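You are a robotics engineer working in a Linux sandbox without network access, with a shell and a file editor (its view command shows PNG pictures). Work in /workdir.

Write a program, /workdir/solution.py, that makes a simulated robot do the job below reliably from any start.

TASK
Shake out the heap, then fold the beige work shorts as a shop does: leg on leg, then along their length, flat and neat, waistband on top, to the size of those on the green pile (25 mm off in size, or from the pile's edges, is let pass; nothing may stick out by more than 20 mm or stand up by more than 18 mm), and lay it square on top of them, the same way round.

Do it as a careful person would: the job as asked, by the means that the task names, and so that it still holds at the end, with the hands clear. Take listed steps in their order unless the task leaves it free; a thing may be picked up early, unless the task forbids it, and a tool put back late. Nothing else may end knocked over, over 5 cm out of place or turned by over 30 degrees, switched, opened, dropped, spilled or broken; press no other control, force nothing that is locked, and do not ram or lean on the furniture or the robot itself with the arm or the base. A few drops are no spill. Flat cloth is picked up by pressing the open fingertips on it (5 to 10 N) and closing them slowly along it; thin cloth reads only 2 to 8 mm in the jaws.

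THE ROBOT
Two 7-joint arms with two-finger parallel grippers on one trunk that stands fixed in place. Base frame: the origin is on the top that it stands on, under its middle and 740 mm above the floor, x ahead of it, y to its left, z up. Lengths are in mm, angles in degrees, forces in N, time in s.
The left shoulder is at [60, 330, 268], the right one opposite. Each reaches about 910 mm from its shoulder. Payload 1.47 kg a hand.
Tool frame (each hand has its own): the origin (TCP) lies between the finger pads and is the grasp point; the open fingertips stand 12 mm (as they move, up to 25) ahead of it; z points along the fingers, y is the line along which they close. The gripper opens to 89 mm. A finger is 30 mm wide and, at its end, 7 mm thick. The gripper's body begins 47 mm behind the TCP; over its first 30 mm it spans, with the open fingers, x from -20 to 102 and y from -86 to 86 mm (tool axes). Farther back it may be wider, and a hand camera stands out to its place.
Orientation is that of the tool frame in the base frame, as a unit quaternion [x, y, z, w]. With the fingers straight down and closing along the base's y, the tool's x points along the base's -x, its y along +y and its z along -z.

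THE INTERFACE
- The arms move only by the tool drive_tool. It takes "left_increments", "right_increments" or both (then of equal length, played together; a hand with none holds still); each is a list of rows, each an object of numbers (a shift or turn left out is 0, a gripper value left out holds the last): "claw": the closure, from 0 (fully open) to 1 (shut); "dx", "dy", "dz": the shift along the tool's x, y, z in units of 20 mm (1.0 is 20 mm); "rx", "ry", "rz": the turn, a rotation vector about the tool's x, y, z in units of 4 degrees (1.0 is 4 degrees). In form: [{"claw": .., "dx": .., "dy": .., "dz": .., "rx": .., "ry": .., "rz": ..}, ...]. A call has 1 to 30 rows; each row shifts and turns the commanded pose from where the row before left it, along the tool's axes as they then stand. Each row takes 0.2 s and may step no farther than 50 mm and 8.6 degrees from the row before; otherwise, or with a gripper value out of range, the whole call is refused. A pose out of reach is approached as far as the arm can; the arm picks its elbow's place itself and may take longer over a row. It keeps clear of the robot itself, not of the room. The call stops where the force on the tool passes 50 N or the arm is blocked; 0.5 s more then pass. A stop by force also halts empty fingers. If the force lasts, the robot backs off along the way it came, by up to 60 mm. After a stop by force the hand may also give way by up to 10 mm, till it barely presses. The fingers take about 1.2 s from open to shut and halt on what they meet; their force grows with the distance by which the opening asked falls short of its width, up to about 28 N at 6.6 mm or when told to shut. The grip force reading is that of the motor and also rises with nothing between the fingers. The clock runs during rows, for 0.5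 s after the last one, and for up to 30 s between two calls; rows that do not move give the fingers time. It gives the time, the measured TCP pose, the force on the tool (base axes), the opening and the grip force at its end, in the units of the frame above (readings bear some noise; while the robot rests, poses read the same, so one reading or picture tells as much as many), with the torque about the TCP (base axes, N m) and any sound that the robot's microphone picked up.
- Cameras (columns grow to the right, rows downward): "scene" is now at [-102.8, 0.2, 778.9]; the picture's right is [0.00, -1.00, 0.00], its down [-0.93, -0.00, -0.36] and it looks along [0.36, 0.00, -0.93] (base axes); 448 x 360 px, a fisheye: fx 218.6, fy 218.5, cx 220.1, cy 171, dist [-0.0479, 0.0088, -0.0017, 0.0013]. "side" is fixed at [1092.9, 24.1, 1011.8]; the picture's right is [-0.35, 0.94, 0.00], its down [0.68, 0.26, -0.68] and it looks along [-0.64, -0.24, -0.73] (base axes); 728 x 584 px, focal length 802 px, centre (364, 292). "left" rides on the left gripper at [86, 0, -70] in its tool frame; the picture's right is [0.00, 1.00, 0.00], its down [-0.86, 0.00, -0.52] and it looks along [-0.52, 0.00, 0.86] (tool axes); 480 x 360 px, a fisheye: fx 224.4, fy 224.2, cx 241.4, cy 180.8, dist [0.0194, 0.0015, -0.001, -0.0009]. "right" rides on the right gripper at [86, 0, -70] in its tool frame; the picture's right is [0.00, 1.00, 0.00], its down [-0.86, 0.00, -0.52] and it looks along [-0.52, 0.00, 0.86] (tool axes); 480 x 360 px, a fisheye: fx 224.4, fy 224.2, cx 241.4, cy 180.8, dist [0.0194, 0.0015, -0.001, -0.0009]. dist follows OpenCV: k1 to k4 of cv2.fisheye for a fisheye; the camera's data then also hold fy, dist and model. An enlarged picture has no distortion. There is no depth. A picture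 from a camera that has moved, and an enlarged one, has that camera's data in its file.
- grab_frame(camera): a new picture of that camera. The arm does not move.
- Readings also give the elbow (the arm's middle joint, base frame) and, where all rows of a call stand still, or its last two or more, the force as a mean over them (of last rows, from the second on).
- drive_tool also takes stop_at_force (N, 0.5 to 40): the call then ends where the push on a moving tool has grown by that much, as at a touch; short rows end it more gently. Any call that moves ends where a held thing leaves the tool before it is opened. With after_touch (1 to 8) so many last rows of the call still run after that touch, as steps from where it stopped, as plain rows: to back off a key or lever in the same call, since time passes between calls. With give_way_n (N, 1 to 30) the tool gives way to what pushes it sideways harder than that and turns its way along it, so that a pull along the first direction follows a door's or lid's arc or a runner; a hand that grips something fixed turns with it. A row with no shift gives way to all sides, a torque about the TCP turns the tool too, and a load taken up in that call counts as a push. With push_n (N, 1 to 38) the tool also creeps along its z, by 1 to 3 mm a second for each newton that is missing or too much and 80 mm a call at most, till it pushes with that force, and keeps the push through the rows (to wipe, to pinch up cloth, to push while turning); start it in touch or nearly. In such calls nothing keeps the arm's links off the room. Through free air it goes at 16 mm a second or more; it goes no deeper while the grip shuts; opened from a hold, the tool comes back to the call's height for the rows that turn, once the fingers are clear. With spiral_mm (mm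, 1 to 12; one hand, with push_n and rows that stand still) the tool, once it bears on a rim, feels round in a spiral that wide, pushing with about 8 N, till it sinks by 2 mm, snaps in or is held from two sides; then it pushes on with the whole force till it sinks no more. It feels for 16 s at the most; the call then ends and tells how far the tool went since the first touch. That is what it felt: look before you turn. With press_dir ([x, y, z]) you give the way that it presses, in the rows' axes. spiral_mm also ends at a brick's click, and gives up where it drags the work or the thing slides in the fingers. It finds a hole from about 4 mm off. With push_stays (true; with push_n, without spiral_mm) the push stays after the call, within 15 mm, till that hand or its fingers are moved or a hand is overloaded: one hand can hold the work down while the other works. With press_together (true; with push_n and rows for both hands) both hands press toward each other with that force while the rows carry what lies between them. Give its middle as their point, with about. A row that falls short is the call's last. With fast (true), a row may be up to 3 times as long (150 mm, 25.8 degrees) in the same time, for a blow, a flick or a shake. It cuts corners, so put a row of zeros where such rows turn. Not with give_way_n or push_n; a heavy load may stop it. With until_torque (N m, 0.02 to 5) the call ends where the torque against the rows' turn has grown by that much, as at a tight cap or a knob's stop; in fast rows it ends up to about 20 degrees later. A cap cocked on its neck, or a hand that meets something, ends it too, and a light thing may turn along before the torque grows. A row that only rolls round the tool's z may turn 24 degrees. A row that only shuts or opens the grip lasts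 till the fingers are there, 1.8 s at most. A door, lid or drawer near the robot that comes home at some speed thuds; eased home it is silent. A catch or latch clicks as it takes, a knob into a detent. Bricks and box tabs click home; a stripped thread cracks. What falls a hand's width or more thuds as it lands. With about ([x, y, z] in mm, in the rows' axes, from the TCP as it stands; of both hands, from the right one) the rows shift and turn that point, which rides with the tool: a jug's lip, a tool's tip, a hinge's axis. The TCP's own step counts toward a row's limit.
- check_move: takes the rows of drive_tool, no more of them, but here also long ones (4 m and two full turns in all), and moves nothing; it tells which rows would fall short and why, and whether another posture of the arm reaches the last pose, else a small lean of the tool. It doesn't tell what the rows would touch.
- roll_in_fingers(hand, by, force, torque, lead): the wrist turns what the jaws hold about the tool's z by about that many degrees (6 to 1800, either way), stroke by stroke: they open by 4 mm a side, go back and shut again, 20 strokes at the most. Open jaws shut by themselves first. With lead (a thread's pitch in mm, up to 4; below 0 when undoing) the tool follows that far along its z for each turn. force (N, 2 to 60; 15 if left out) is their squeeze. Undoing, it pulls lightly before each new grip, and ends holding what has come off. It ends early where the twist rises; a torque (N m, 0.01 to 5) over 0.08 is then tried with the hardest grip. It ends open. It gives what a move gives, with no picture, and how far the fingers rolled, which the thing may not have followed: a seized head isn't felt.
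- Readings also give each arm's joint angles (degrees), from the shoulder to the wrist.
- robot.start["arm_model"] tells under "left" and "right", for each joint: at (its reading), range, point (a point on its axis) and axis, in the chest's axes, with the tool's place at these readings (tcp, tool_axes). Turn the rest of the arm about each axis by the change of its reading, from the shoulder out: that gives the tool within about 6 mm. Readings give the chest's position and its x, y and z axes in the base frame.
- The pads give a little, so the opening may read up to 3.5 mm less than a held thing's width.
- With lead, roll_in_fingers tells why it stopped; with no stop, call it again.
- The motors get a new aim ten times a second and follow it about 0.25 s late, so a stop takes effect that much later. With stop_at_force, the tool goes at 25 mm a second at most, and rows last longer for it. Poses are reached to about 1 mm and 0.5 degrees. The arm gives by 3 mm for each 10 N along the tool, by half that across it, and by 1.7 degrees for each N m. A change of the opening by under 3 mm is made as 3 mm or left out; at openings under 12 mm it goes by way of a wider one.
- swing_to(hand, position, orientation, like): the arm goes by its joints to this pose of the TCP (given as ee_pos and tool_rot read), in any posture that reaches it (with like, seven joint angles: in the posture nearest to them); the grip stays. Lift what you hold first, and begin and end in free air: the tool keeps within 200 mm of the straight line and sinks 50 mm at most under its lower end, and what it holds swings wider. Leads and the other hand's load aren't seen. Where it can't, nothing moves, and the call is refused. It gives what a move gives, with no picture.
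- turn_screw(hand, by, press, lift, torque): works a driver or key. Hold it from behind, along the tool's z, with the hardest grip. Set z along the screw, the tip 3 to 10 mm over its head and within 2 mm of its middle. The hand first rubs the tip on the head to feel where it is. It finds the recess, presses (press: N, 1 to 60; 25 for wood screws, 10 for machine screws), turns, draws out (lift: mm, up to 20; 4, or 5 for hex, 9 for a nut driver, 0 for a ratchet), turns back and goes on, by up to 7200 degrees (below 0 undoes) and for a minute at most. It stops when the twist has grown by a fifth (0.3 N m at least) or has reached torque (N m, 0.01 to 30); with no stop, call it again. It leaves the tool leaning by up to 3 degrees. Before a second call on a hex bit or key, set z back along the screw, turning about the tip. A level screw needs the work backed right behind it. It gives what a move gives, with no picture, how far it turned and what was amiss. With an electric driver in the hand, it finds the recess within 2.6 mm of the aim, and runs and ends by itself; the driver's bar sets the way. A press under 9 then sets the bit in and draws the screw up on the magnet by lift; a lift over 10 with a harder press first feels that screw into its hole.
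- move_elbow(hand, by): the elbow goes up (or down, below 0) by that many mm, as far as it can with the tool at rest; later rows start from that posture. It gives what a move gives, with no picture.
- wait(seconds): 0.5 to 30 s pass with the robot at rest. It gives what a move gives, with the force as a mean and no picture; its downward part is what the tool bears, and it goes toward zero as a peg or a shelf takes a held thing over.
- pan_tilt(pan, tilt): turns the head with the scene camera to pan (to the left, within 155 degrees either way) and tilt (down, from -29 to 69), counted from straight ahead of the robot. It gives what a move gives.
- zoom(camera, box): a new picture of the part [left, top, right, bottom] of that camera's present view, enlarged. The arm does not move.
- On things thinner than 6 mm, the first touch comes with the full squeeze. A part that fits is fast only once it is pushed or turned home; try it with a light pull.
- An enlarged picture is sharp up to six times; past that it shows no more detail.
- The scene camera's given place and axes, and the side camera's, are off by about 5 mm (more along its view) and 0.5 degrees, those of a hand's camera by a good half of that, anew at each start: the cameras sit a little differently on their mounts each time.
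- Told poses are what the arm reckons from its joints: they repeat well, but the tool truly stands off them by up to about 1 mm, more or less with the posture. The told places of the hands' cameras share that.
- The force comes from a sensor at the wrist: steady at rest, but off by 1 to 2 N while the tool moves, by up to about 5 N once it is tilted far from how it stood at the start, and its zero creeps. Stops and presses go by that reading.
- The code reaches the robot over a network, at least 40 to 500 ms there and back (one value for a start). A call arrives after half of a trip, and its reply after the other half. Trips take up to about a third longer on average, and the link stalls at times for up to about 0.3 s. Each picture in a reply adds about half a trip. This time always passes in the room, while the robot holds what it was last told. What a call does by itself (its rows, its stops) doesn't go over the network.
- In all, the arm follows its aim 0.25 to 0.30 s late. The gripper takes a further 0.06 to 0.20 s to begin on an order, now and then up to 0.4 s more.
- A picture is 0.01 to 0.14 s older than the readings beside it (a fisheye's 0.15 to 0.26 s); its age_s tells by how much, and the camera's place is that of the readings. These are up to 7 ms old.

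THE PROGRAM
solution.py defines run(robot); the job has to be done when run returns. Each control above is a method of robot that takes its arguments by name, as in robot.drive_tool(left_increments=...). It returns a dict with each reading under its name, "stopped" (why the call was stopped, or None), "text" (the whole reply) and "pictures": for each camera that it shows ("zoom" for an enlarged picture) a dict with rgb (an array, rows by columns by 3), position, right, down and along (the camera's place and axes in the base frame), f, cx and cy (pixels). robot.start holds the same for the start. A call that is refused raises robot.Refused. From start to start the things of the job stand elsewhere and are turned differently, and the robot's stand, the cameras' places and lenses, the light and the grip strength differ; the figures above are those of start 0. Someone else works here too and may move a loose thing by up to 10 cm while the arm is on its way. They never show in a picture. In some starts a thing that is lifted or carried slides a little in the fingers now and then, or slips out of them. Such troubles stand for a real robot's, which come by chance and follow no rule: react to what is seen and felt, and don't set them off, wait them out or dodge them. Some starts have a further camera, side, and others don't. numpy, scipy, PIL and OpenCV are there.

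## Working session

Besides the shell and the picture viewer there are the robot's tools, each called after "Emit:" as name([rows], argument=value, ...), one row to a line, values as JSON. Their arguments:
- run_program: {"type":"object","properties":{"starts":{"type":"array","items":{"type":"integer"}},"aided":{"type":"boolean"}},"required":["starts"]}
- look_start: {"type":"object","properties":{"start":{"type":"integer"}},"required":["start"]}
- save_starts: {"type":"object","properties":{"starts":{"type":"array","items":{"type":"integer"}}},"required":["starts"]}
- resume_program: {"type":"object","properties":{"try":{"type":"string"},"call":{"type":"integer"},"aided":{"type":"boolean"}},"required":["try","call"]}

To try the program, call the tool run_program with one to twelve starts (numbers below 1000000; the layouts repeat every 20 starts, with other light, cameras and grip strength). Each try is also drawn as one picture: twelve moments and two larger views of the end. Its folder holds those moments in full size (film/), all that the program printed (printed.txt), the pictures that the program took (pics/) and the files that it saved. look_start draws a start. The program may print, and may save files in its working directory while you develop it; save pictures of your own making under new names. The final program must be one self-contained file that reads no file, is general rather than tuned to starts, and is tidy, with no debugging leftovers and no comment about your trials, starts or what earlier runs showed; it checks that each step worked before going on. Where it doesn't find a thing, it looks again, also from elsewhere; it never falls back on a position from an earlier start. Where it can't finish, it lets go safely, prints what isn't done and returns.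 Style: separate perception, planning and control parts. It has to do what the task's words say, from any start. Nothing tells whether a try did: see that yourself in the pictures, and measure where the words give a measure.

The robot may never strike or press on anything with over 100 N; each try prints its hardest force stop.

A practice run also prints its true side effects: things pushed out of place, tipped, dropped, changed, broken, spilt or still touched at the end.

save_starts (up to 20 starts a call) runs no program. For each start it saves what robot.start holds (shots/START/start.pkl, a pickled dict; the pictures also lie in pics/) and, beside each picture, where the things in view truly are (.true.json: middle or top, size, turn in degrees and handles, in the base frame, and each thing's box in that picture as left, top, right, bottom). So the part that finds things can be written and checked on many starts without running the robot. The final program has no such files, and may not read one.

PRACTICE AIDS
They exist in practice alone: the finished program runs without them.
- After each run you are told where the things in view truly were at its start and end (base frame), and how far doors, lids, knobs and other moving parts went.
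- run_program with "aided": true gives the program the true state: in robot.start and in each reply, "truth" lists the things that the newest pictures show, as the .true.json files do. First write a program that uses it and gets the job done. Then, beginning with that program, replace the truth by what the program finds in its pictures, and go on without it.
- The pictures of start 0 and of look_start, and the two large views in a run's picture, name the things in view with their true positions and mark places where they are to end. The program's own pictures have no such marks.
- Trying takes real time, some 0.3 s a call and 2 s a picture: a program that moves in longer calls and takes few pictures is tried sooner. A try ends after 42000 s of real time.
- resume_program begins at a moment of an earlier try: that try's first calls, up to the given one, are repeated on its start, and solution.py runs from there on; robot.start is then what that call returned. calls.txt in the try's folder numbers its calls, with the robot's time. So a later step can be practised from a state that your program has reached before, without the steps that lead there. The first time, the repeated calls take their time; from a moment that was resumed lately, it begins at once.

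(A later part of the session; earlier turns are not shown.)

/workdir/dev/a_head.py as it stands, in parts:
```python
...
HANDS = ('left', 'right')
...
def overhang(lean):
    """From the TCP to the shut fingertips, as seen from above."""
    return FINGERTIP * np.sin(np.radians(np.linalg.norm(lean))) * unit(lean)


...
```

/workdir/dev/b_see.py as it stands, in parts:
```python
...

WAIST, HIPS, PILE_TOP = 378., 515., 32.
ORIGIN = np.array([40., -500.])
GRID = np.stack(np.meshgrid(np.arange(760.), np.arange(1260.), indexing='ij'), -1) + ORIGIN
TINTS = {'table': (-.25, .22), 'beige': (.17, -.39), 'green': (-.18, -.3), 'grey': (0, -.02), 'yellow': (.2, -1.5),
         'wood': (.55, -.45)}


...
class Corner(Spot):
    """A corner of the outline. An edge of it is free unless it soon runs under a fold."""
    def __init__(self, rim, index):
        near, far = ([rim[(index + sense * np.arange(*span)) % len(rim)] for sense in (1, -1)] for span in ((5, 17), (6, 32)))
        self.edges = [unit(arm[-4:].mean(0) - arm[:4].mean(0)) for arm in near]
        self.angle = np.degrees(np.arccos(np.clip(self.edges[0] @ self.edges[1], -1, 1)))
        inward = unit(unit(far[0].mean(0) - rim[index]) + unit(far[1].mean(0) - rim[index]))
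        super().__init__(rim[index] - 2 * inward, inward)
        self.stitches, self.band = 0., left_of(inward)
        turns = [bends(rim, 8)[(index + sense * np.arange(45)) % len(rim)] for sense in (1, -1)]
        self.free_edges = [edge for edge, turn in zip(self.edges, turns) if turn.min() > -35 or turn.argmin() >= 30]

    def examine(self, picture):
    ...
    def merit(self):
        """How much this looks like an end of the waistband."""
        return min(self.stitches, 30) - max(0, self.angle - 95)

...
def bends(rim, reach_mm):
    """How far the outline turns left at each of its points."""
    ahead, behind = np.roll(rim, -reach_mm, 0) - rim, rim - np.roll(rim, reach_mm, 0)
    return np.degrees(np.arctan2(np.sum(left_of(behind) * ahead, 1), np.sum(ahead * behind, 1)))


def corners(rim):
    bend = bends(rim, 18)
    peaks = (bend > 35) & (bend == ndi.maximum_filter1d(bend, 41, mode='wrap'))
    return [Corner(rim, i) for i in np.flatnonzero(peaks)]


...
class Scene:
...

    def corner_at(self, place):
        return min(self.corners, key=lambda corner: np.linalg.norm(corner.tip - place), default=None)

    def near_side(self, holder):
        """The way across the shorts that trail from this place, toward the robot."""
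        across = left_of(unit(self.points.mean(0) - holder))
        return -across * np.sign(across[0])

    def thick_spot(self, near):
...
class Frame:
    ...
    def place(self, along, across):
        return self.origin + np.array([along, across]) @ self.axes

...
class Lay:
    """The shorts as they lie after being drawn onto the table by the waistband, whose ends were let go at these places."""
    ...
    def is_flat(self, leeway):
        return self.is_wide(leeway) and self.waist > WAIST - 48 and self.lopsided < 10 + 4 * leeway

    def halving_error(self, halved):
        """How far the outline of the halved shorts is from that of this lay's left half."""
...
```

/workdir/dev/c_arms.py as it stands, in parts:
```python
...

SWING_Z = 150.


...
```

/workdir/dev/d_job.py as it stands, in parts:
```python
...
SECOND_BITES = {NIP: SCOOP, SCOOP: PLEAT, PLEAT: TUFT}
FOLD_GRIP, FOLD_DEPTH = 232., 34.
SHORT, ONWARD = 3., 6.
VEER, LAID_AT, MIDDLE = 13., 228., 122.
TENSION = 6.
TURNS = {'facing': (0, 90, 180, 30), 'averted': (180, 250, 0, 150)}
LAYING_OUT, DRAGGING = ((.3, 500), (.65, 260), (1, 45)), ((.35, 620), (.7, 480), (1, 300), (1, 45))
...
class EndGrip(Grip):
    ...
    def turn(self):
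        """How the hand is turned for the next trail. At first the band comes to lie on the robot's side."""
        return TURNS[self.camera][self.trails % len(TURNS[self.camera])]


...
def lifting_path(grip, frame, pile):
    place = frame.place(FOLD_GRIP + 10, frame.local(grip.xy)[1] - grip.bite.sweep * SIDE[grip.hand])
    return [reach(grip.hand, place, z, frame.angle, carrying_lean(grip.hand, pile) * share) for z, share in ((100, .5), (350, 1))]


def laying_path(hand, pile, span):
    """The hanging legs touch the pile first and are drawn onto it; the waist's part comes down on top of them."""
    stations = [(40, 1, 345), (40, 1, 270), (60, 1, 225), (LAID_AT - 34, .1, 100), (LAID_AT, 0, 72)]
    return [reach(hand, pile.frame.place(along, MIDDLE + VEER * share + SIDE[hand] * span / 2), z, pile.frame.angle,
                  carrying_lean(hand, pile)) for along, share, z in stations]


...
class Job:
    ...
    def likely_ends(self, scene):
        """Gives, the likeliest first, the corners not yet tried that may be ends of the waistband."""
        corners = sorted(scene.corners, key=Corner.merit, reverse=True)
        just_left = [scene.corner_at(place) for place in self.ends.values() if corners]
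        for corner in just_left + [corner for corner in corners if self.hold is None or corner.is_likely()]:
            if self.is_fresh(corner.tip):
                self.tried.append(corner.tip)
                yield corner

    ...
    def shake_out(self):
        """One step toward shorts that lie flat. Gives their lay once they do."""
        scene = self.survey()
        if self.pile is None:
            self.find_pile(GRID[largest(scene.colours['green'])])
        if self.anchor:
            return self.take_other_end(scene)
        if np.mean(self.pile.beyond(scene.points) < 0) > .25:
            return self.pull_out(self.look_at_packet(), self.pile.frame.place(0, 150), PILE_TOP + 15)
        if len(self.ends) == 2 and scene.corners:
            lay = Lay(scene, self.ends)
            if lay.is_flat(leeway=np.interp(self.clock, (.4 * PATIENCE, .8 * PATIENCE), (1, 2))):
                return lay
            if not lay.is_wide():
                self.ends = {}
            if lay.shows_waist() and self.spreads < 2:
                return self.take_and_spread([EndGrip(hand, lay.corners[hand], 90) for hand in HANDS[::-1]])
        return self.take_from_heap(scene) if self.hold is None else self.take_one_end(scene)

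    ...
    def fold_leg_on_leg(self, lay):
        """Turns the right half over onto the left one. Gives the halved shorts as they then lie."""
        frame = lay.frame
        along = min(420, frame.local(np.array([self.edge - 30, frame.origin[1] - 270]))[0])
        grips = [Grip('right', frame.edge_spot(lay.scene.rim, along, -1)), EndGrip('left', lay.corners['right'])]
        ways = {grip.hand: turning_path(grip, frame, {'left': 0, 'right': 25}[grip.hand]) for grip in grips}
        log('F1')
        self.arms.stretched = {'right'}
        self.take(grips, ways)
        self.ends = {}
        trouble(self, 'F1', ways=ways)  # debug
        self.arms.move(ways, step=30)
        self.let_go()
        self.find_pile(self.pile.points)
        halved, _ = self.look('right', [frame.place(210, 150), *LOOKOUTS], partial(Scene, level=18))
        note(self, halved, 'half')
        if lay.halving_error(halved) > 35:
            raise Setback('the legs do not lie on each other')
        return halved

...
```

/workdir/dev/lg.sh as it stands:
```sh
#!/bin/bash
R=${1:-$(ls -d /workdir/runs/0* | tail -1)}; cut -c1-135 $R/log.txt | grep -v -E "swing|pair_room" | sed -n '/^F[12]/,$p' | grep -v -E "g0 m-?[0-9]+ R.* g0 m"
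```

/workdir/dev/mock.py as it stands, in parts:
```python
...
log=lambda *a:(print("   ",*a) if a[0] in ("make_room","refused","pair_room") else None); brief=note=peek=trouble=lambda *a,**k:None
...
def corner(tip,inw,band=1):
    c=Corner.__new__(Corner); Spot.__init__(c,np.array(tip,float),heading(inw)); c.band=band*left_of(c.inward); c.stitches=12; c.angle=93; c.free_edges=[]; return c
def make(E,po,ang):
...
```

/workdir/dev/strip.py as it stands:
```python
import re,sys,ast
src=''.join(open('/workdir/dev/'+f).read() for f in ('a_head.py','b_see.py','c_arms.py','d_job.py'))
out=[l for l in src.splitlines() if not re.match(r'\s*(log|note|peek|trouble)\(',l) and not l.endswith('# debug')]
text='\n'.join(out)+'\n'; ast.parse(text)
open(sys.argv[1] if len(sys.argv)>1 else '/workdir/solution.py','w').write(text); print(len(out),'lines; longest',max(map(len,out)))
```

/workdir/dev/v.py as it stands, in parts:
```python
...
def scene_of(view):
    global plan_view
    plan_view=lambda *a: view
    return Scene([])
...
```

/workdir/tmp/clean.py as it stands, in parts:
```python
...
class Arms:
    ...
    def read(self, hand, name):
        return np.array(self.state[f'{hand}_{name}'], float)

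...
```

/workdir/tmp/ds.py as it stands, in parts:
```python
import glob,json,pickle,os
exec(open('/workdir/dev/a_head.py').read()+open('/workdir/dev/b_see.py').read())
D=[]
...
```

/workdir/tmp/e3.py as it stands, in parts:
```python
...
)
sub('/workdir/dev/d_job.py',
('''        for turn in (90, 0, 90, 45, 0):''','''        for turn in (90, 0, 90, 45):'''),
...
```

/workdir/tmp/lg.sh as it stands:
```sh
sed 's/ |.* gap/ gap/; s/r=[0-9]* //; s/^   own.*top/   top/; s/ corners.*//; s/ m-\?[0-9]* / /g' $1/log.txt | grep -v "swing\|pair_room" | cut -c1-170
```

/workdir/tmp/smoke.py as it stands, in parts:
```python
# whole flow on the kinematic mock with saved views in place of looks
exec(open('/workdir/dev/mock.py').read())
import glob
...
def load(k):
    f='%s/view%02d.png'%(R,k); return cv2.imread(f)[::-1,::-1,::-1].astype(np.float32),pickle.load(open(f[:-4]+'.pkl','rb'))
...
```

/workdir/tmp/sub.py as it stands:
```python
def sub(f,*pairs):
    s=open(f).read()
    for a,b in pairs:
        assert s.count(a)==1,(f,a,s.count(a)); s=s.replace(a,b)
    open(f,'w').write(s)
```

View /workdir/tmp/m.png

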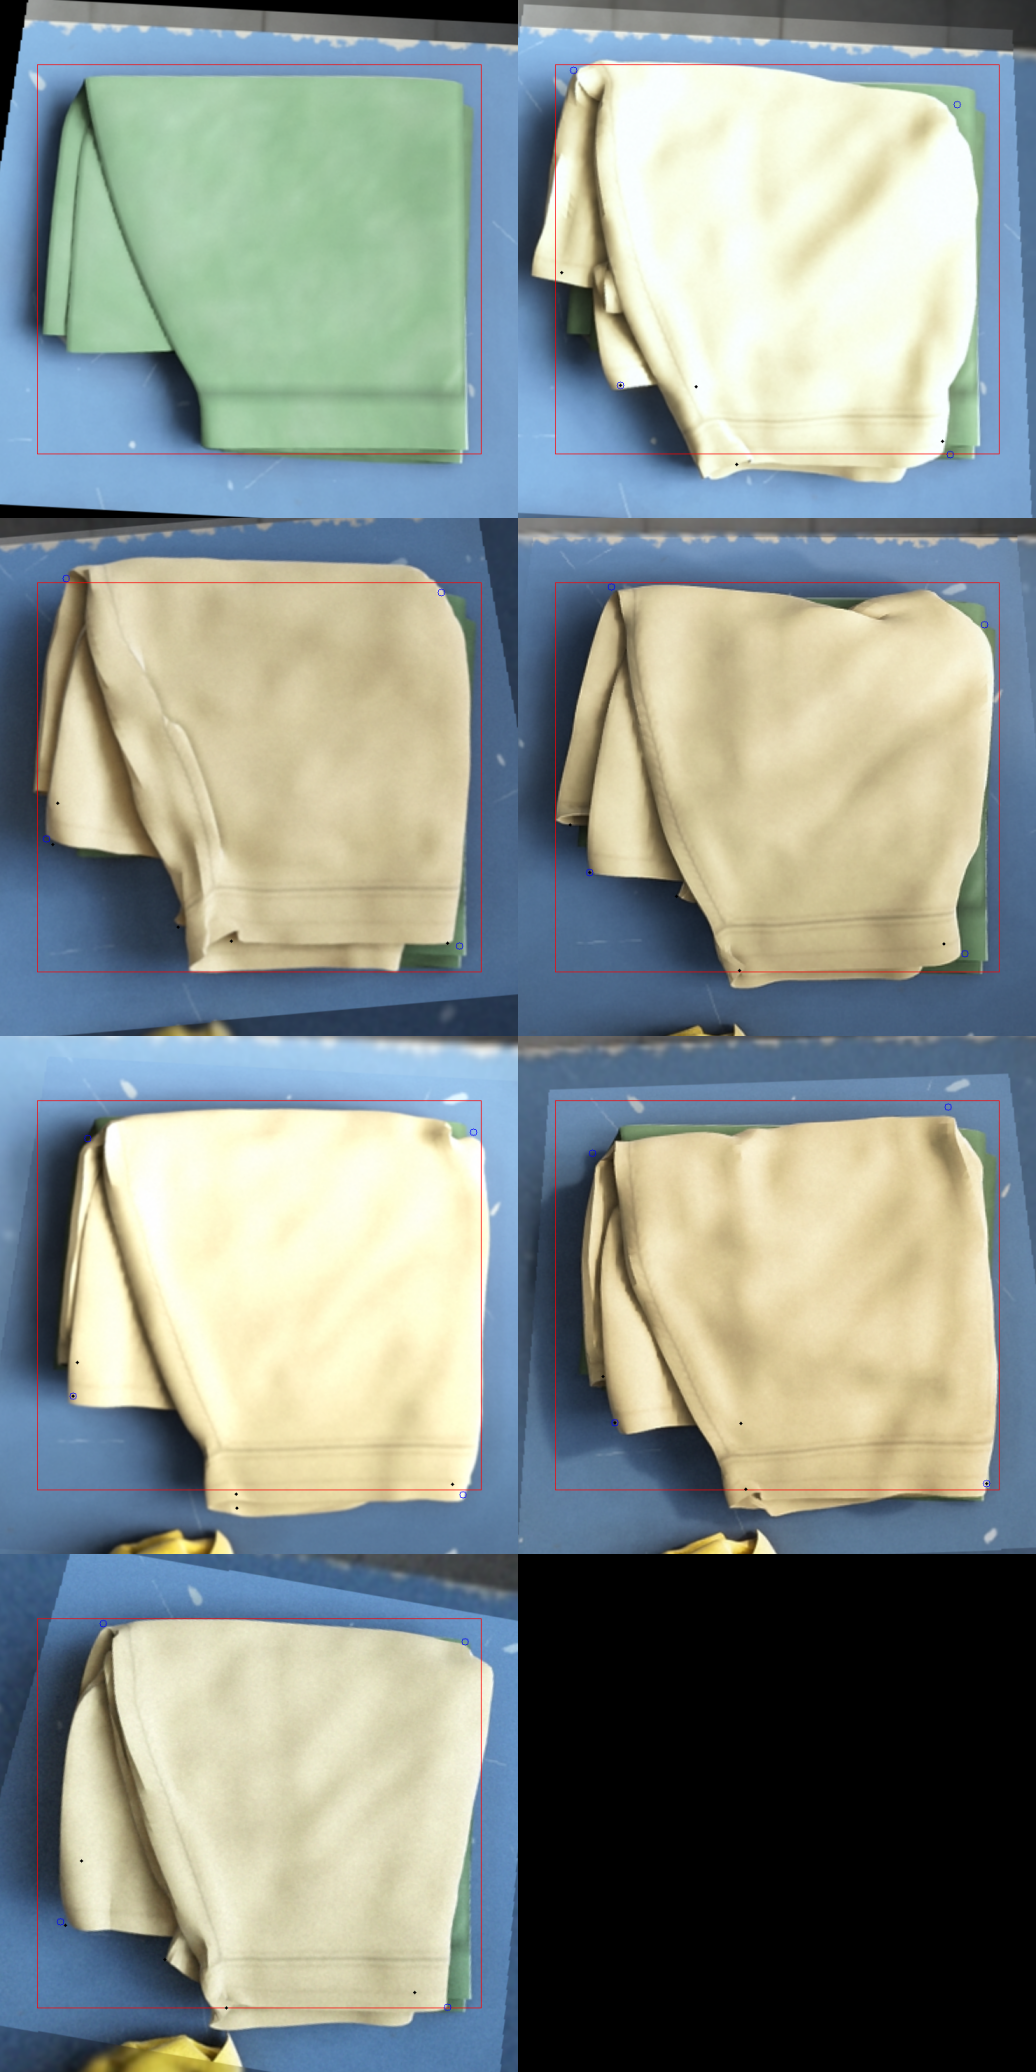

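```bash
cd /workdir; python3 - <<'E'
import json,glob,numpy as np
for s in range(20):
    T={}
    for f in glob.glob(f'shots/{s}/pics/*.true.json'):
        for t in json.load(open(f))['things']:
            if t['name'] not in T or t['centre'][2]>T[t['name']]['centre'][2]: T[t['name']]=t
    g=[t for n,t in T.items() if 'green' in n]; y=[t for n,t in T.items() if 'green' not in n and 'beige' not in n]
    if not g: print(s,list(T)); continue
    g=g[0]; a=np.radians(g['yaw']-90); ax=np.array([[np.cos(a),np.sin(a)],[-np.sin(a),np.cos(a)]])
    L=lambda p:((np.array(p)[...,:2]-g['centre'][:2])@ax.T+[137,150]).round().astype(int).tolist()
    print(s,g['centre'],[(t['name'],t.get('top_z'),L(t.get('corners',t['centre']))) for t in y])
E
sh tmp/lg.sh runs/053_start128 | sed -n '/^F2/,/errors/p' | cut -c1-200 | tail -16
```

```text
0 ['beige work shorts']
1 ['beige work shorts']
2 ['beige work shorts']
3 ['beige work shorts']
4 ['beige work shorts']
5 ['beige work shorts']
6 ['beige work shorts']
7 ['beige work shorts']
8 ['beige work shorts']
9 ['beige work shorts']
10 ['beige work shorts']
11 ['beige work shorts']
12 ['beige work shorts']
13 ['beige work shorts']
14 ['beige work shorts']
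15 ['beige work shorts']
16 ['beige work shorts']
17 ['beige work shorts']
18 ['beige work shorts']
19 ['beige work shorts']
t=237.3 drive L[465, 180, 28, 10, 2, -10] F[-0.7  0.8  7.5] w3.6 g28 R[456, -20, 29, 1, 0, 5] F[ 0.8 -2.4  7.3] w3.3 g11  gap 36
t=238.4 drive L[464, 181, 32, 10, 2, -10] F[0.2 0.3 0.2] w3.6 g28 R[454, -20, 33, 1, 0, 5] F[ 0.7 -0.2  0.5] w2.3 g10  gap 37
t=240.2 drive L[463, 182, 32, 10, 2, -10] F[-0.2  0.2 -0.5] w3.6 g28 R[455, -20, 34, 1, 0, 5] F[ 0.5 -0.4  0.1] w5.3 g0  gap 37
t=241.8 drive L[463, 182, 32, 10, 2, -10] F[-0.2  0.2 -0.4] w3.6 g28 R[455, -20, 34, 1, 0, 5] F[ 0.6 -0.6  0.6] w2.3 g28  gap 37
t=245.9 drive L[467, 183, 349, 0, 0, -25] F[-0.4  0.  -1.6] w3.6 g28 R[468, -16, 349, 0, 0, 6] F[ 0.5  0.  -0.8] w2.3 g28  gap 54
t=249.3 drive L[467, 234, 349, 0, 0, -25] F[-0.3 -1.3 -1.6] w3.6 g28 R[467, -15, 349, 0, 0, 6] F[ 0.4  1.4 -0.9] w2.3 g28 stopped in row 7 (left hand): the force on the t
span 232.0599450180455
t=252.2 drive L[399, 524, 345, 1, 1, -25] F[-0.4 -0.6 -1.6] w3.6 g28 R[400, 273, 346, 1, 7, 18] F[ 0.5  0.5 -0.6] w2.3 g28  gap 119
t=256.5 drive L[586, 514, 71, 1, 0, -25] F[-1.2 -0.4  0.4] w3.6 g28 R[584, 262, 72, 1, 15, 23] F[-0.6  0.5  0.5] w2.3 g28  gap 129
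t=258.2 drive L[586, 514, 72, 1, 0, -25] F[-0.4  0.  -0.3] w39.6 g0 R[584, 262, 71, 1, 15, 23] F[ 0.4 -0.4  0.3] w40.3 g0  gap 130
t=260.0 drive L[585, 544, 135, 1, 0, -25] F[-0.5  0.  -0.4] w39.6 g0 R[566, 235, 133, 1, 15, 23] F[0.5 0.1 0.4] w40.3 g0  gap 188
t=261.9 drive L[586, 544, 220, 1, 0, 0] F[-0.4  0.  -0.4] w39.6 g0 R[560, 228, 220, 1, 14, 16] F[ 0.8 -0.3  0.3] w40.3 g0  gap 155
t=268.6 drive L[395, 402, 490, 0, 15, 0] F[-0.2 -0.1 -0.5] w79.5 g0 R[250, -335, 850, 0, 70, 0] F[ 0.4 -0.3  0.1] w40.3 g0  gap 437
VIEW 5 packet t=269
   top 76.0
errors near right far left strayed [-11.   10.1   4.1  19.1   0. ] 19.10499939324086
```

```bash
cd /workdir; python3 - <<'E'
import sys; sys.path.insert(0,'tmp')
from sub import sub
sub('dev/b_see.py',
("""        turns = [bends(rim, 8)[(index + sense * np.arange(45)) % len(rim)] for sense in (1, -1)]
""","""        turns = [bends(rim, 8)[(index + sense * np.arange(45)) % len(rim)] for sense in (1, -1)]
        self.pointedness = max(turn[:5].max() for turn in turns)
"""),
("return min(self.stitches, 30) - max(0, self.angle - 95)","return min(self.stitches, 30) - max(0, self.angle - 98) - max(0, 58 - self.pointedness)"),
("""    def corner_at(self, place):
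        return min(self.corners, key=lambda corner: np.linalg.norm(corner.tip - place), default=None)
""","""    def corner_at(self, place):
        \"\"\"The corner that was let go at this place. If it lies tucked in, the outline's sharpest bend there stands for it.\"\"\"
        distances = np.linalg.norm(self.rim - place, axis=1)
        within = distances.min() + 35
        found = [corner for corner in self.corners if np.linalg.norm(corner.tip - place) < within]
        found = found or [Corner(self.rim, np.argmax(np.where(distances < within, bends(self.rim, 30), -180)))]
        return min(found, key=lambda corner: np.linalg.norm(corner.tip - place))
"""))
sub('dev/d_job.py',
("FOLD_GRIP, FOLD_DEPTH = 232., 34.","FOLD_GRIP, FOLD_DEPTH = 226., 34."),
("((100, .5), (350, 1))","((100, .5), (355, 1))"),
("[(40, 1, 345), (40, 1, 270), (60, 1, 225),","[(30, 1, 350), (30, 1, 276), (50, 1, 231),"),
("for place in self.ends.values() if corners]","for place in self.ends.values()]"),
("if len(self.ends) == 2 and scene.corners:","if len(self.ends) == 2:"),
("lay.halving_error(halved) > 35","lay.halving_error(halved) > 38"))
sub('dev/mock.py',("c.angle=93;","c.angle=93; c.pointedness=70;"))
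E
cat > tmp/t_ca.py <<'E'
import sys,re; sys.argv=['']; __name__='x'
exec(open('/workdir/dev/v.py').read()); log=lambda *a:None
np.set_printoptions(precision=0,suppress=True)
for d in sorted(glob.glob('runs/05[13]_start*')):
    L=open(d+'/log.txt').read().splitlines(); ends=None; v=None
    for k,l in enumerate(L):
        if l.startswith('t=') and len(re.findall(r' w[0-9]\.\d ',l))==2:
            P=[np.array(eval(m),float) for m in re.findall(r'[LR](\[[^\]]*\]) F',l)]; ends={h:p[:2]+overhang(p[4:]) for h,p in zip(HANDS,P)}
        if l.startswith('VIEW'): v=int(l.split()[1])
        if l.startswith('lay '):
            view,i=load(d+'/view%02d.png'%v); sc=scene_of(view); lay=Lay(sc,ends)
            n=re.findall(r'-?\d+\.?\d*(?:e-?\d+)?',l)
            print(d[-3:],v,'old %.0f %.0f %.0f'%(float(n[4]),float(n[-2]),float(n[-1])),'new %.0f %.0f %.0f'%(lay.waist,lay.lopsided,lay.hips),lay.is_flat(1),[round(np.linalg.norm(lay.corners[h].tip-ends[h])) for h in HANDS],'open',i['t']['lies_open'])
E
python3 tmp/t_ca.py
```

```text
120 3 old 364 9 516 new 364 9 516 True [13, 15] open 0.93
123 4 old 358 8 511 new 358 8 511 True [8, 12] open 0.73
135 4 old 356 6 511 new 356 6 511 True [10, 18] open 0.79
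138 4 old 357 9 516 new 357 9 516 True [15, 15] open 0.77
139 4 old 364 9 513 new 364 9 513 True [9, 16] open 0.74
121 4 old 358 8 507 new 358 8 507 True [9, 17] open 0.78
122 4 old 355 7 503 new 355 7 503 True [9, 11] open 0.75
124 4 old 364 5 521 new 364 5 521 True [31, 12] open 0.93
125 3 old 370 7 519 new 370 7 519 True [12, 9] open 0.93
126 7 old 0 217 458 new 369 8 524 True [8, 16] open 0.93
126 12 old 335 24 461 new 335 24 461 False [16, 24] open 0.86
126 13 old 371 18 420 new 371 18 420 False [7, 17] open 0.79
127 3 old 366 7 517 new 366 7 517 True [11, 13] open 0.91
128 3 old 367 5 521 new 367 5 521 True [15, 10] open 0.93
129 4 old 358 9 510 new 358 9 510 True [15, 21] open 0.78
130 3 old 370 8 521 new 370 8 521 True [19, 8] open 0.94
131 3 old 360 7 513 new 360 7 513 True [11, 8] open 0.86
132 4 old 362 8 513 new 362 8 513 True [16, 21] open 0.79
133 4 old 343 6 509 new 343 6 509 True [12, 10] open 0.92
```

```bash
cd /workdir; cat tmp/smoke.py | head -40; timeout 500 python3 tmp/k9.py 7 1 12 2>&1 | tail -30; python3 dev/strip.py; python3 tmp/undef.py; head -20 solution.py; awk 'length>130' solution.py
```

```text
# whole flow on the kinematic mock with saved views in place of looks
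exec(open('/workdir/dev/mock.py').read())
import glob
R=sys.argv[1]; order=[int(k) for k in sys.argv[2].split(',')]; drops=dict(d.split('=') for d in sys.argv[3:])
log=lambda *a:print('  ',*[str(x)[:60] for x in a]) if a[0] not in ('make_room','pair_room','half right') else None
def load(k):
    f='%s/view%02d.png'%(R,k); return cv2.imread(f)[::-1,::-1,::-1].astype(np.float32),pickle.load(open(f[:-4]+'.pkl','rb'))
cur=[None]; plan_view=lambda *a:cur[0][0]
class M(Mock):
    w={'left':4.5,'right':4.5}
    def rep(s,st=None):
        r=Mock.rep(s,st); r.update({h+'_width':s.w[h] for h in HANDS}); return r
    def drive_tool(s,**k):
        if 'push_n' in k: s.w.update({h:4.5 for h in HANDS if h+'_increments' in k})
        return Mock.drive_tool(s,**k)
    def zoom(s,**k): return {'pictures':{'zoom':None}}
r=M(); j=Job(r); r.job=j; j.confirm=lambda g:None; box_round=lambda *a:None
def look(hand,places,kind):
    goto(j,hand,places[0])
    if kind is Pile: cur[0]=load(1)
    else: k=order.pop(0); print('VIEW',k); cur[0]=load(k)
    return kind([]),None
j.look=look
ST=[p for t in 'abc' for p in pickle.load(open('/workdir/runs/047_start102/stereo_%s.pkl'%t,'rb'))[0]]
box_over=lambda *a:'st'; j.picture=lambda h:None; j.enlarge=lambda h,b:ST.pop(0) if b=='st' else None; keep_stereo=lambda *a:None
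def examine(c,p):
    o=min(cur[0][1]['corners'],key=lambda o:np.linalg.norm(o['tip']-c.tip)); c.stitches=o.get('stitches',0); c.band=o['band']
Corner.examine=examine
def trouble(job,stage,hand=None,ways=None):
    if stage in drops:
        who=drops.pop(stage); hand=hand or who
        if ways: job.arms.move({h:w[:2] for h,w in ways.items()},step=30)
        print('DROP',stage,hand); r.w[hand]=0; job.arms.call('wait'); job.arms.check_hold()
try: print('result',j.work()); j.clear_away()
except IndexError as e:
    if order: raise
    print('out of views')
r.report('end')
    look L 92 R 65 gap 129 miss 0
    make_room right -10.923290924371713 47.09661701463142
    swing holding right [ 418. -155.  560.] [-47. -23.   9.  -2.  30.   8. -21.]
  short spread L 87 R 49 gap 45 miss 0
  turn 30 L 87 R (14, [407.0, -92.0, 650.0], [23, -25, 3, 89, 13, 73, -113]) gap 225 miss 0
    swing holding left [ 335. -100.  490.] [ 46.  50. -15. -97.   6.  42.  -1.]
    look L 83 R (22, [380.0, -320.0, 150.0], [7, -23, -5, 153, -3, 50, -137]) gap 210 miss 0
    make_room right -60.07859205206114 49.10947132103749
    swing holding right [ 419. -192.  560.] [-16. -40. -47.  -2.  48.   6. -37.]
  spread L (-24, [227.0, 153.0, 130.0], [175, 53, -128, 161, 40, 70, 83]) R (8, [170.0, -41.0, 209.0], [40, -35, 26, 148, 16, 64, -165]) gap (-24, [[388.0, 12.0, 422.0], [320.0, -84.0, 422.0]]) miss (2, 'left', [226.0, 152.0, 150.0])
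     None {'left': array([214., 166.]), 'right': array([ 214., -196.])}
first right averted L 148 R 54 gap 249 miss 0
    make_room right -16.580301395805634 32.33892649203932
    swing holding right [ 400. -200.  400.] [15. 10. -4.  1. -9. -6. 10.]
  turn 250 L 148 R 32 gap 234 miss 0
    look L 92 R 32 gap 130 miss 0
  turn 0 L 148 R 32 gap 190 miss 0
    look L 92 R 47 gap 164 miss 0
    make_room right -0.5396511855981316 41.38736158886741
    make_room right -25.667495202254607 47.119747437001195
    swing holding right [ 418. -155.  560.] [ 16.  14.  14.   3. -21. -12.  11.]
  short spread L 87 R (-1, [380.0, -345.0, 200.0], [-35, -32, 30, 147, 17, 62, -172]) gap 103 miss 0
  turn 150 L 87 R 46 gap 246 miss 0
    swing holding left [ 335. -100.  490.] [ 46.  50. -14. -97.   7.  42.  -1.]
    look L 83 R 49 gap 210 miss 0
    make_room right -60.07859205206114 49.10947132103749
    swing holding right [ 419. -192.  560.] [-16. -40. -47.  -2.  48.   6. -37.]
  spread L (-24, [227.0, 153.0, 130.0], [175, 53, -128, 161, 40, 70, 83]) R (8, [170.0, -41.0, 209.0], [40, -35, 26, 148, 16, 64, -165]) gap (-24, [[388.0, 12.0, 422.0], [320.0, -84.0, 422.0]]) miss (2, 'left', [226.0, 152.0, 150.0])
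     None {'left': array([214., 166.]), 'right': array([ 214., -196.])}
drag right L 148 R 68 gap 218 miss 0
1423 lines; longest 130
from collections import namedtuple
from contextlib import suppress
from functools import partial

import cv2
import numpy as np
from scipy import ndimage as ndi
from scipy.spatial.distance import cdist
from scipy.spatial.transform import Rotation as Rot

HANDS = ('left', 'right')
BASE = {'left': np.array([60., 330.]), 'right': np.array([60., -330.])}
WALL_Y = -480.
FINGERTIP = 25.
MOST_TWIST = 157.
HAND_OUTLINE = np.array([[0, 86, -60], [0, -86, -60], [115, 25, -70], [115, -25, -70]])
RADII = (50, 8)
SWIVELS = {'left': range(-32, 33, 8), 'right': range(-8, 57, 8), 'stretched': range(-32, 33, 8)}
SEEDS = {'left': [11, -25, 0, 115, 0, 90, 0], 'right': [-60, -40, 55, 110, 32, 96, 0], 'stretched': [30, 15, 0, 80, 0, 90, 0]}
Traceback (most recent call last):
  File "/workdir/tmp/undef.py", line 2, in <module>
    src=open(sys.argv[1]).read(); top=symtable.symtable(src,'s','exec')
             ~~~~~~~~^^^
IndexError: list index out of range
```

```bash
cd /workdir; python3 - <<'E'
import sys; sys.path.insert(0,'tmp')
from sub import sub
sub('dev/a_head.py',
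("from collections import namedtuple\n",'''"""Shakes out the beige shorts, folds them leg on leg and across, and lays them on the green pile.

One hand takes an end of the waistband, shakes the shorts and trails them over the table till the other end shows.
Both hands then stretch the waistband, shake again and draw the shorts flat. The right half is turned onto the left one,
and the second fold forms as the halved shorts are laid on the pile, where they are patted flat and measured.
Lengths are in mm and angles in degrees, in the robot's base frame.
"""
from collections import namedtuple
'''),
("HANDS = ('left', 'right')\n","# ---------------------------------------------------------------- geometry and kinematics\n\nHANDS = ('left', 'right')\n"),
("'right': np.array([60., -330.])}\n","'right': np.array([60., -330.])}  # below the shoulders\n"),
("WALL_Y = -480.\n","WALL_Y = -480.     # the arms stay on this side of the wall\n"),
("FINGERTIP = 25.\n","FINGERTIP = 25.    # from the TCP to the shut fingertips\n"),
("MOST_TWIST = 157.\n","MOST_TWIST = 157.  # of a hand against its arm\n"),
("RADII = (50, 8)\n","RADII = (50, 8)    # round the points of an arm's links and of its hand\n"))
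sub('dev/b_see.py',
("WAIST, HIPS, PILE_TOP = 378., 515., 32.\n","WAIST, HIPS = 378., 515.  # the widths of such shorts when they lie flat\nPILE_TOP = 32.\n"),
("         'wood': (.55, -.45)}\n","         'wood': (.55, -.45)}  # the logarithms of red and of blue over green\n"))
sub('dev/c_arms.py',("SWING_Z = 150.\n","SWING_Z = 150.  # lower down, a move by the joints might touch the table\n"))
sub('dev/d_job.py',
("FOLD_GRIP, FOLD_DEPTH = 226., 34.\n","FOLD_GRIP, FOLD_DEPTH = 226., 34.        # second fold: how far from the waist the edges are gripped, and how deep\n"),
("SHORT, ONWARD = 3., 6.\n","SHORT, ONWARD = 3., 6.                   # first fold: how far the hands end from the mirrored places of their grips\n"),
("VEER, LAID_AT, MIDDLE = 13., 228., 122.\n","VEER, LAID_AT, MIDDLE = 13., 228., 122.  # on the pile: how far left the hands begin, and where their middle ends\n"),
("TENSION = 6.\n","TENSION = 6.                             # N, in the stretched waistband\n"))
E
python3 dev/strip.py; python3 tmp/undef.py solution.py; timeout 550 python3 tmp/smoke.py runs/037_start102 1,3,4,5,6,7 2>&1 | tail -8; tar czf bak/dev054.tgz dev
```

```text
1433 lines; longest 130
unused globals ['run']
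unused members []
unknown members []
   span 211.06115972951224
VIEW 7
   errors near right far left strayed [ 0. 13. -6.  0.  0.] 12.849095655630938
   relief known 0.92 flat 53 rise 23.0
   relief known 0.98 flat 51 rise 15.9
   relief known 0.97 flat 49 rise 14.0
out of views
end L (23, [461.0, 430.0, 109.0], [73, -1, -87, 139, -1, 41, 81]) R 29 gap 44 miss 0
```

Emit:
run_program(starts=[140,141,143,146,148,149,152,154,156,157,158,159])

```text
start 140: the program ran to its end; ended at 353 s after 176 calls; force stops 0; side effects: none; picture: runs/054_start140/film.png
truly, at the start (base frame, mm): beige work shorts middle [409.0, -185.0, 30.0], its own corners (two of the hem, then the upper outer ends) [[458.0, -198.0, 1.0], [464.0, -87.0, 1.0], [350.0, -54.0, 4.0], [312.0, -192.0, 3.0]], the middle of its top edge [394.0, -102.0, 1.0], 19% lying open
truly, at the end (base frame, mm): beige work shorts middle [464.0, 464.0, 42.0], its own corners (two of the hem, then the upper outer ends) [[390.0, 607.0, 34.0], [365.0, 614.0, 44.0], [339.0, 525.0, 38.0], [328.0, 500.0, 48.0]], the middle of its top edge [331.0, 342.0, 34.0], 31% lying open; folded green shorts middle [455.0, 492.0, 24.0], turned 93.0 degrees; duster middle [215.0, 553.0, 19.0], its own corners [[290.0, 481.0, 1.0], [230.0, 561.0, 1.0], [246.0, 603.0, 25.0], [134.0, 445.0, 2.0]], 29% lying open; folded green shorts middle [463.0, 492.0, 8.0], turned 90.0 degrees
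The shorts lie folded on the pile, 16 mm off its edges or size at most, and stand up by 10 mm.

start 141: the program ran to its end; ended at 470 s after 238 calls; force stops 0; side effects: none; picture: runs/054_start141/film.png
truly, at the start (base frame, mm): beige work shorts middle [344.0, -260.0, 30.0], its own corners (two of the hem, then the upper outer ends) [[394.0, -266.0, 1.0], [384.0, -155.0, 1.0], [267.0, -138.0, 4.0], [248.0, -281.0, 3.0]], the middle of its top edge [317.0, -180.0, 1.0], 19% lying open
truly, at the end (base frame, mm): beige work shorts middle [392.0, 423.0, 42.0], its own corners (two of the hem, then the upper outer ends) [[340.0, 562.0, 34.0], [304.0, 578.0, 38.0], [252.0, 492.0, 48.0], [265.0, 467.0, 49.0]], the middle of its top edge [243.0, 332.0, 34.0], 31% lying open; folded green shorts middle [385.0, 450.0, 24.0], turned 85.0 degrees; folded green shorts middle [392.0, 445.0, 8.0], turned 82.0 degrees; duster middle [116.0, 554.0, 19.0], its own corners [[198.0, 500.0, 4.0], [130.0, 561.0, 1.0], [146.0, 602.0, 25.0], [34.0, 445.0, 2.0]], 28% lying open
The shorts lie folded on the pile, 18 mm off its edges or size at most, and stand up by 10 mm.

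start 143: the program ran to its end; ended at 398 s after 182 calls; force stops 0; side effects: none; picture: runs/054_start143/film.png
truly, at the start (base frame, mm): beige work shorts middle [380.0, -256.0, 30.0], its own corners (two of the hem, then the upper outer ends) [[428.0, -271.0, 1.0], [439.0, -160.0, 1.0], [327.0, -122.0, 4.0], [282.0, -258.0, 3.0]], the middle of its top edge [369.0, -172.0, 1.0], 19% lying open
truly, at the end (base frame, mm): beige work shorts middle [400.0, 411.0, 42.0], its own corners (two of the hem, then the upper outer ends) [[308.0, 543.0, 34.0], [269.0, 523.0, 33.0], [286.0, 457.0, 40.0], [272.0, 438.0, 49.0]], the middle of its top edge [299.0, 277.0, 35.0], 29% lying open; folded green shorts middle [384.0, 418.0, 24.0], turned 95.0 degrees; folded green shorts middle [391.0, 418.0, 8.0], turned 92.0 degrees; duster middle [116.0, 554.0, 19.0], its own corners [[198.0, 500.0, 4.0], [130.0, 561.0, 1.0], [146.0, 602.0, 25.0], [34.0, 445.0, 2.0]], 28% lying open
The shorts lie folded on the pile, 20 mm off its edges or size at most, and stand up by 9 mm.

start 146: the program ran to its end; ended at 306 s after 156 calls; force stops 0; side effects: none; picture: runs/054_start146/film.png
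truly, at the start (base frame, mm): beige work shorts middle [464.0, -184.0, 30.0], its own corners (two of the hem, then the upper outer ends) [[506.0, -211.0, 1.0], [546.0, -107.0, 1.0], [448.0, -41.0, 4.0], [369.0, -161.0, 3.0]], the middle of its top edge [475.0, -100.0, 1.0], 19% lying open
truly, at the end (base frame, mm): beige work shorts middle [459.0, 380.0, 41.0], its own corners (two of the hem, then the upper outer ends) [[391.0, 531.0, 34.0], [359.0, 534.0, 40.0], [303.0, 413.0, 33.0], [316.0, 406.0, 46.0]], the middle of its top edge [332.0, 250.0, 33.0], 32% lying open; folded green shorts middle [455.0, 410.0, 24.0], turned 95.0 degrees; duster middle [216.0, 554.0, 19.0], its own corners [[298.0, 500.0, 4.0], [230.0, 561.0, 1.0], [246.0, 603.0, 25.0], [134.0, 445.0, 2.0]], 28% lying open; folded green shorts middle [462.0, 408.0, 8.0], turned 93.0 degrees
The shorts lie folded on the pile, 10 mm off its edges or size at most, and stand up by 10 mm.

start 148: the program ran to its end; ended at 246 s after 165 calls; force stops 0; side effects: work shorts on the floor; picture: runs/054_start148/film.png
truly, at the start (base frame, mm): beige work shorts middle [472.0, -211.0, 30.0], its own corners (two of the hem, then the upper outer ends) [[521.0, -218.0, 1.0], [515.0, -107.0, 1.0], [398.0, -87.0, 4.0], [376.0, -229.0, 3.0]], the middle of its top edge [447.0, -130.0, 1.0], 19% lying open
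truly, at the end (base frame, mm): beige work shorts middle [719.0, -139.0, -723.0], its own corners (two of the hem, then the upper outer ends) [[617.0, -424.0, -738.0], [681.0, -23.0, -738.0], [807.0, 89.0, -737.0], [883.0, -226.0, -723.0]], the middle of its top edge [846.0, -56.0, -736.0], 40% lying open; duster middle [216.0, 554.0, 19.0], its own corners [[298.0, 500.0, 4.0], [230.0, 561.0, 1.0], [246.0, 602.0, 25.0], [134.0, 445.0, 2.0]], 28% lying open; folded green shorts middle [501.0, 414.0, 24.0], turned 93.0 degrees; folded green shorts middle [508.0, 414.0, 8.0], turned 91.0 degrees
Not done: the shorts do not lie neatly folded on the pile; the right arm has no room for its move.

start 149: the program ran to its end; ended at 411 s after 203 calls; force stops 0; side effects: none; picture: runs/054_start149/film.png
truly, at the start (base frame, mm): beige work shorts middle [374.0, -209.0, 30.0], its own corners (two of the hem, then the upper outer ends) [[424.0, -211.0, 1.0], [403.0, -101.0, 1.0], [285.0, -96.0, 4.0], [281.0, -240.0, 3.0]], the middle of its top edge [339.0, -133.0, 1.0], 19% lying open
truly, at the end (base frame, mm): beige work shorts middle [382.0, 443.0, 41.0], its own corners (two of the hem, then the upper outer ends) [[332.0, 604.0, 34.0], [285.0, 590.0, 45.0], [254.0, 505.0, 36.0], [246.0, 492.0, 47.0]], the middle of its top edge [241.0, 319.0, 36.0], 32% lying open; folded green shorts middle [368.0, 475.0, 24.0], turned 88.0 degrees; folded green shorts middle [376.0, 474.0, 8.0], turned 85.0 degrees; duster middle [116.0, 554.0, 19.0], its own corners [[198.0, 500.0, 4.0], [130.0, 561.0, 1.0], [146.0, 603.0, 25.0], [34.0, 445.0, 2.0]], 28% lying open
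The shorts lie folded on the pile, 10 mm off its edges or size at most, and stand up by 10 mm.

start 152: the program ran to its end; ended at 407 s after 215 calls; force stops 0; side effects: none; picture: runs/054_start152/film.png
truly, at the start (base frame, mm): beige work shorts middle [394.0, -249.0, 30.0], its own corners (two of the hem, then the upper outer ends) [[443.0, -239.0, 1.0], [398.0, -137.0, 1.0], [282.0, -159.0, 4.0], [311.0, -300.0, 3.0]], the middle of its top edge [343.0, -182.0, 1.0], 19% lying open
truly, at the end (base frame, mm): beige work shorts middle [414.0, 430.0, 41.0], its own corners (two of the hem, then the upper outer ends) [[348.0, 576.0, 34.0], [317.0, 573.0, 43.0], [274.0, 483.0, 38.0], [280.0, 466.0, 50.0]], the middle of its top edge [286.0, 307.0, 35.0], 31% lying open; folded green shorts middle [405.0, 449.0, 24.0], turned 91.0 degrees; folded green shorts middle [413.0, 451.0, 8.0], turned 88.0 degrees; duster middle [116.0, 554.0, 19.0], its own corners [[198.0, 500.0, 4.0], [130.0, 561.0, 1.0], [146.0, 603.0, 25.0], [34.0, 445.0, 2.0]], 28% lying open
The shorts lie folded on the pile, 8 mm off its edges or size at most, and stand up by 10 mm.

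start 154: the program ran to its end; ended at 323 s after 155 calls; force stops 0; side effects: none; picture: runs/054_start154/film.png
truly, at the start (base frame, mm): beige work shorts middle [471.0, -200.0, 30.0], its own corners (two of the hem, then the upper outer ends) [[519.0, -214.0, 1.0], [528.0, -103.0, 1.0], [415.0, -67.0, 4.0], [374.0, -205.0, 3.0]], the middle of its top edge [458.0, -117.0, 1.0], 19% lying open
truly, at the end (base frame, mm): beige work shorts middle [437.0, 430.0, 42.0], its own corners (two of the hem, then the upper outer ends) [[371.0, 578.0, 34.0], [339.0, 576.0, 43.0], [307.0, 489.0, 39.0], [298.0, 470.0, 49.0]], the middle of its top edge [309.0, 309.0, 34.0], 31% lying open; folded green shorts middle [424.0, 453.0, 24.0], turned 92.0 degrees; folded green shorts middle [432.0, 455.0, 8.0], turned 89.0 degrees; duster middle [166.0, 554.0, 19.0], its own corners [[248.0, 500.0, 4.0], [180.0, 561.0, 1.0], [196.0, 603.0, 25.0], [84.0, 445.0, 2.0]], 28% lying open
The shorts lie folded on the pile, 8 mm off its edges or size at most, and stand up by 11 mm.

start 156: the program ran to its end; ended at 464 s after 243 calls; force stops 0; side effects: none; picture: runs/054_start156/film.png
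truly, at the start (base frame, mm): beige work shorts middle [439.0, -186.0, 30.0], its own corners (two of the hem, then the upper outer ends) [[488.0, -194.0, 1.0], [482.0, -82.0, 1.0], [366.0, -62.0, 4.0], [343.0, -204.0, 3.0]], the middle of its top edge [415.0, -105.0, 1.0], 19% lying open
truly, at the end (base frame, mm): beige work shorts middle [468.0, 423.0, 42.0], its own corners (two of the hem, then the upper outer ends) [[422.0, 589.0, 34.0], [409.0, 589.0, 50.0], [355.0, 473.0, 34.0], [331.0, 450.0, 47.0]], the middle of its top edge [381.0, 298.0, 40.0], 31% lying open; folded green shorts middle [460.0, 449.0, 24.0], turned 89.0 degrees; duster middle [216.0, 554.0, 19.0], its own corners [[298.0, 500.0, 4.0], [230.0, 561.0, 1.0], [246.0, 602.0, 25.0], [134.0, 445.0, 2.0]], 28% lying open; folded green shorts middle [469.0, 448.0, 8.0], turned 86.0 degrees
The shorts lie folded on the pile, 11 mm off its edges or size at most, and stand up by 11 mm.

start 157: the program ran to its end; ended at 474 s after 239 calls; force stops 0; side effects: none; picture: runs/054_start157/film.png
truly, at the start (base frame, mm): beige work shorts middle [336.0, -176.0, 30.0], its own corners (two of the hem, then the upper outer ends) [[385.0, -187.0, 1.0], [385.0, -75.0, 1.0], [270.0, -48.0, 4.0], [239.0, -189.0, 3.0]], the middle of its top edge [316.0, -94.0, 1.0], 19% lying open
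truly, at the end (base frame, mm): beige work shorts middle [377.0, 446.0, 41.0], its own corners (two of the hem, then the upper outer ends) [[334.0, 584.0, 34.0], [302.0, 598.0, 45.0], [230.0, 506.0, 26.0], [236.0, 469.0, 46.0]], the middle of its top edge [243.0, 321.0, 34.0], 33% lying open; folded green shorts middle [367.0, 461.0, 24.0], turned 94.0 degrees; folded green shorts middle [374.0, 461.0, 8.0], turned 92.0 degrees; duster middle [115.0, 553.0, 19.0], its own corners [[195.0, 488.0, 3.0], [130.0, 561.0, 1.0], [146.0, 602.0, 25.0], [34.0, 445.0, 2.0]], 29% lying open
The shorts lie folded on the pile, 20 mm off its edges or size at most, and stand up by 12 mm.

start 158: the program ran to its end; ended at 393 s after 203 calls; force stops 0; side effects: none; picture: runs/054_start158/film.png
truly, at the start (base frame, mm): beige work shorts middle [362.0, -274.0, 30.0], its own corners (two of the hem, then the upper outer ends) [[405.0, -300.0, 1.0], [442.0, -195.0, 1.0], [342.0, -132.0, 4.0], [267.0, -254.0, 3.0]], the middle of its top edge [371.0, -190.0, 1.0], 19% lying open
truly, at the end (base frame, mm): beige work shorts middle [402.0, 422.0, 41.0], its own corners (two of the hem, then the upper outer ends) [[324.0, 575.0, 34.0], [299.0, 556.0, 46.0], [243.0, 457.0, 38.0], [264.0, 442.0, 49.0]], the middle of its top edge [288.0, 289.0, 34.0], 31% lying open; folded green shorts middle [388.0, 445.0, 24.0], turned 97.0 degrees; folded green shorts middle [394.0, 443.0, 8.0], turned 95.0 degrees; duster middle [116.0, 554.0, 19.0], its own corners [[198.0, 500.0, 4.0], [130.0, 561.0, 1.0], [146.0, 603.0, 25.0], [34.0, 445.0, 2.0]], 28% lying open
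The shorts lie folded on the pile, 6 mm off its edges or size at most, and stand up by 11 mm.

start 159: the program ran to its end; ended at 769 s after 379 calls; force stops 0; side effects: none; picture: runs/054_start159/film.png
truly, at the start (base frame, mm): beige work shorts middle [321.0, -200.0, 30.0], its own corners (two of the hem, then the upper outer ends) [[369.0, -188.0, 1.0], [320.0, -87.0, 1.0], [205.0, -114.0, 4.0], [239.0, -254.0, 3.0]], the middle of its top edge [267.0, -135.0, 1.0], 19% lying open
truly, at the end (base frame, mm): beige work shorts middle [402.0, 417.0, 42.0], its own corners (two of the hem, then the upper outer ends) [[319.0, 557.0, 33.0], [295.0, 563.0, 40.0], [286.0, 474.0, 43.0], [258.0, 452.0, 45.0]], the middle of its top edge [279.0, 291.0, 33.0], 30% lying open; folded green shorts middle [390.0, 433.0, 24.0], turned 97.0 degrees; folded green shorts middle [397.0, 430.0, 8.0], turned 95.0 degrees; duster middle [116.0, 554.0, 19.0], its own corners [[198.0, 500.0, 4.0], [130.0, 561.0, 1.0], [146.0, 602.0, 25.0], [34.0, 445.0, 2.0]], 28% lying open
The shorts lie folded on the pile, 10 mm off its edges or size at most, and stand up by 13 mm.
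```

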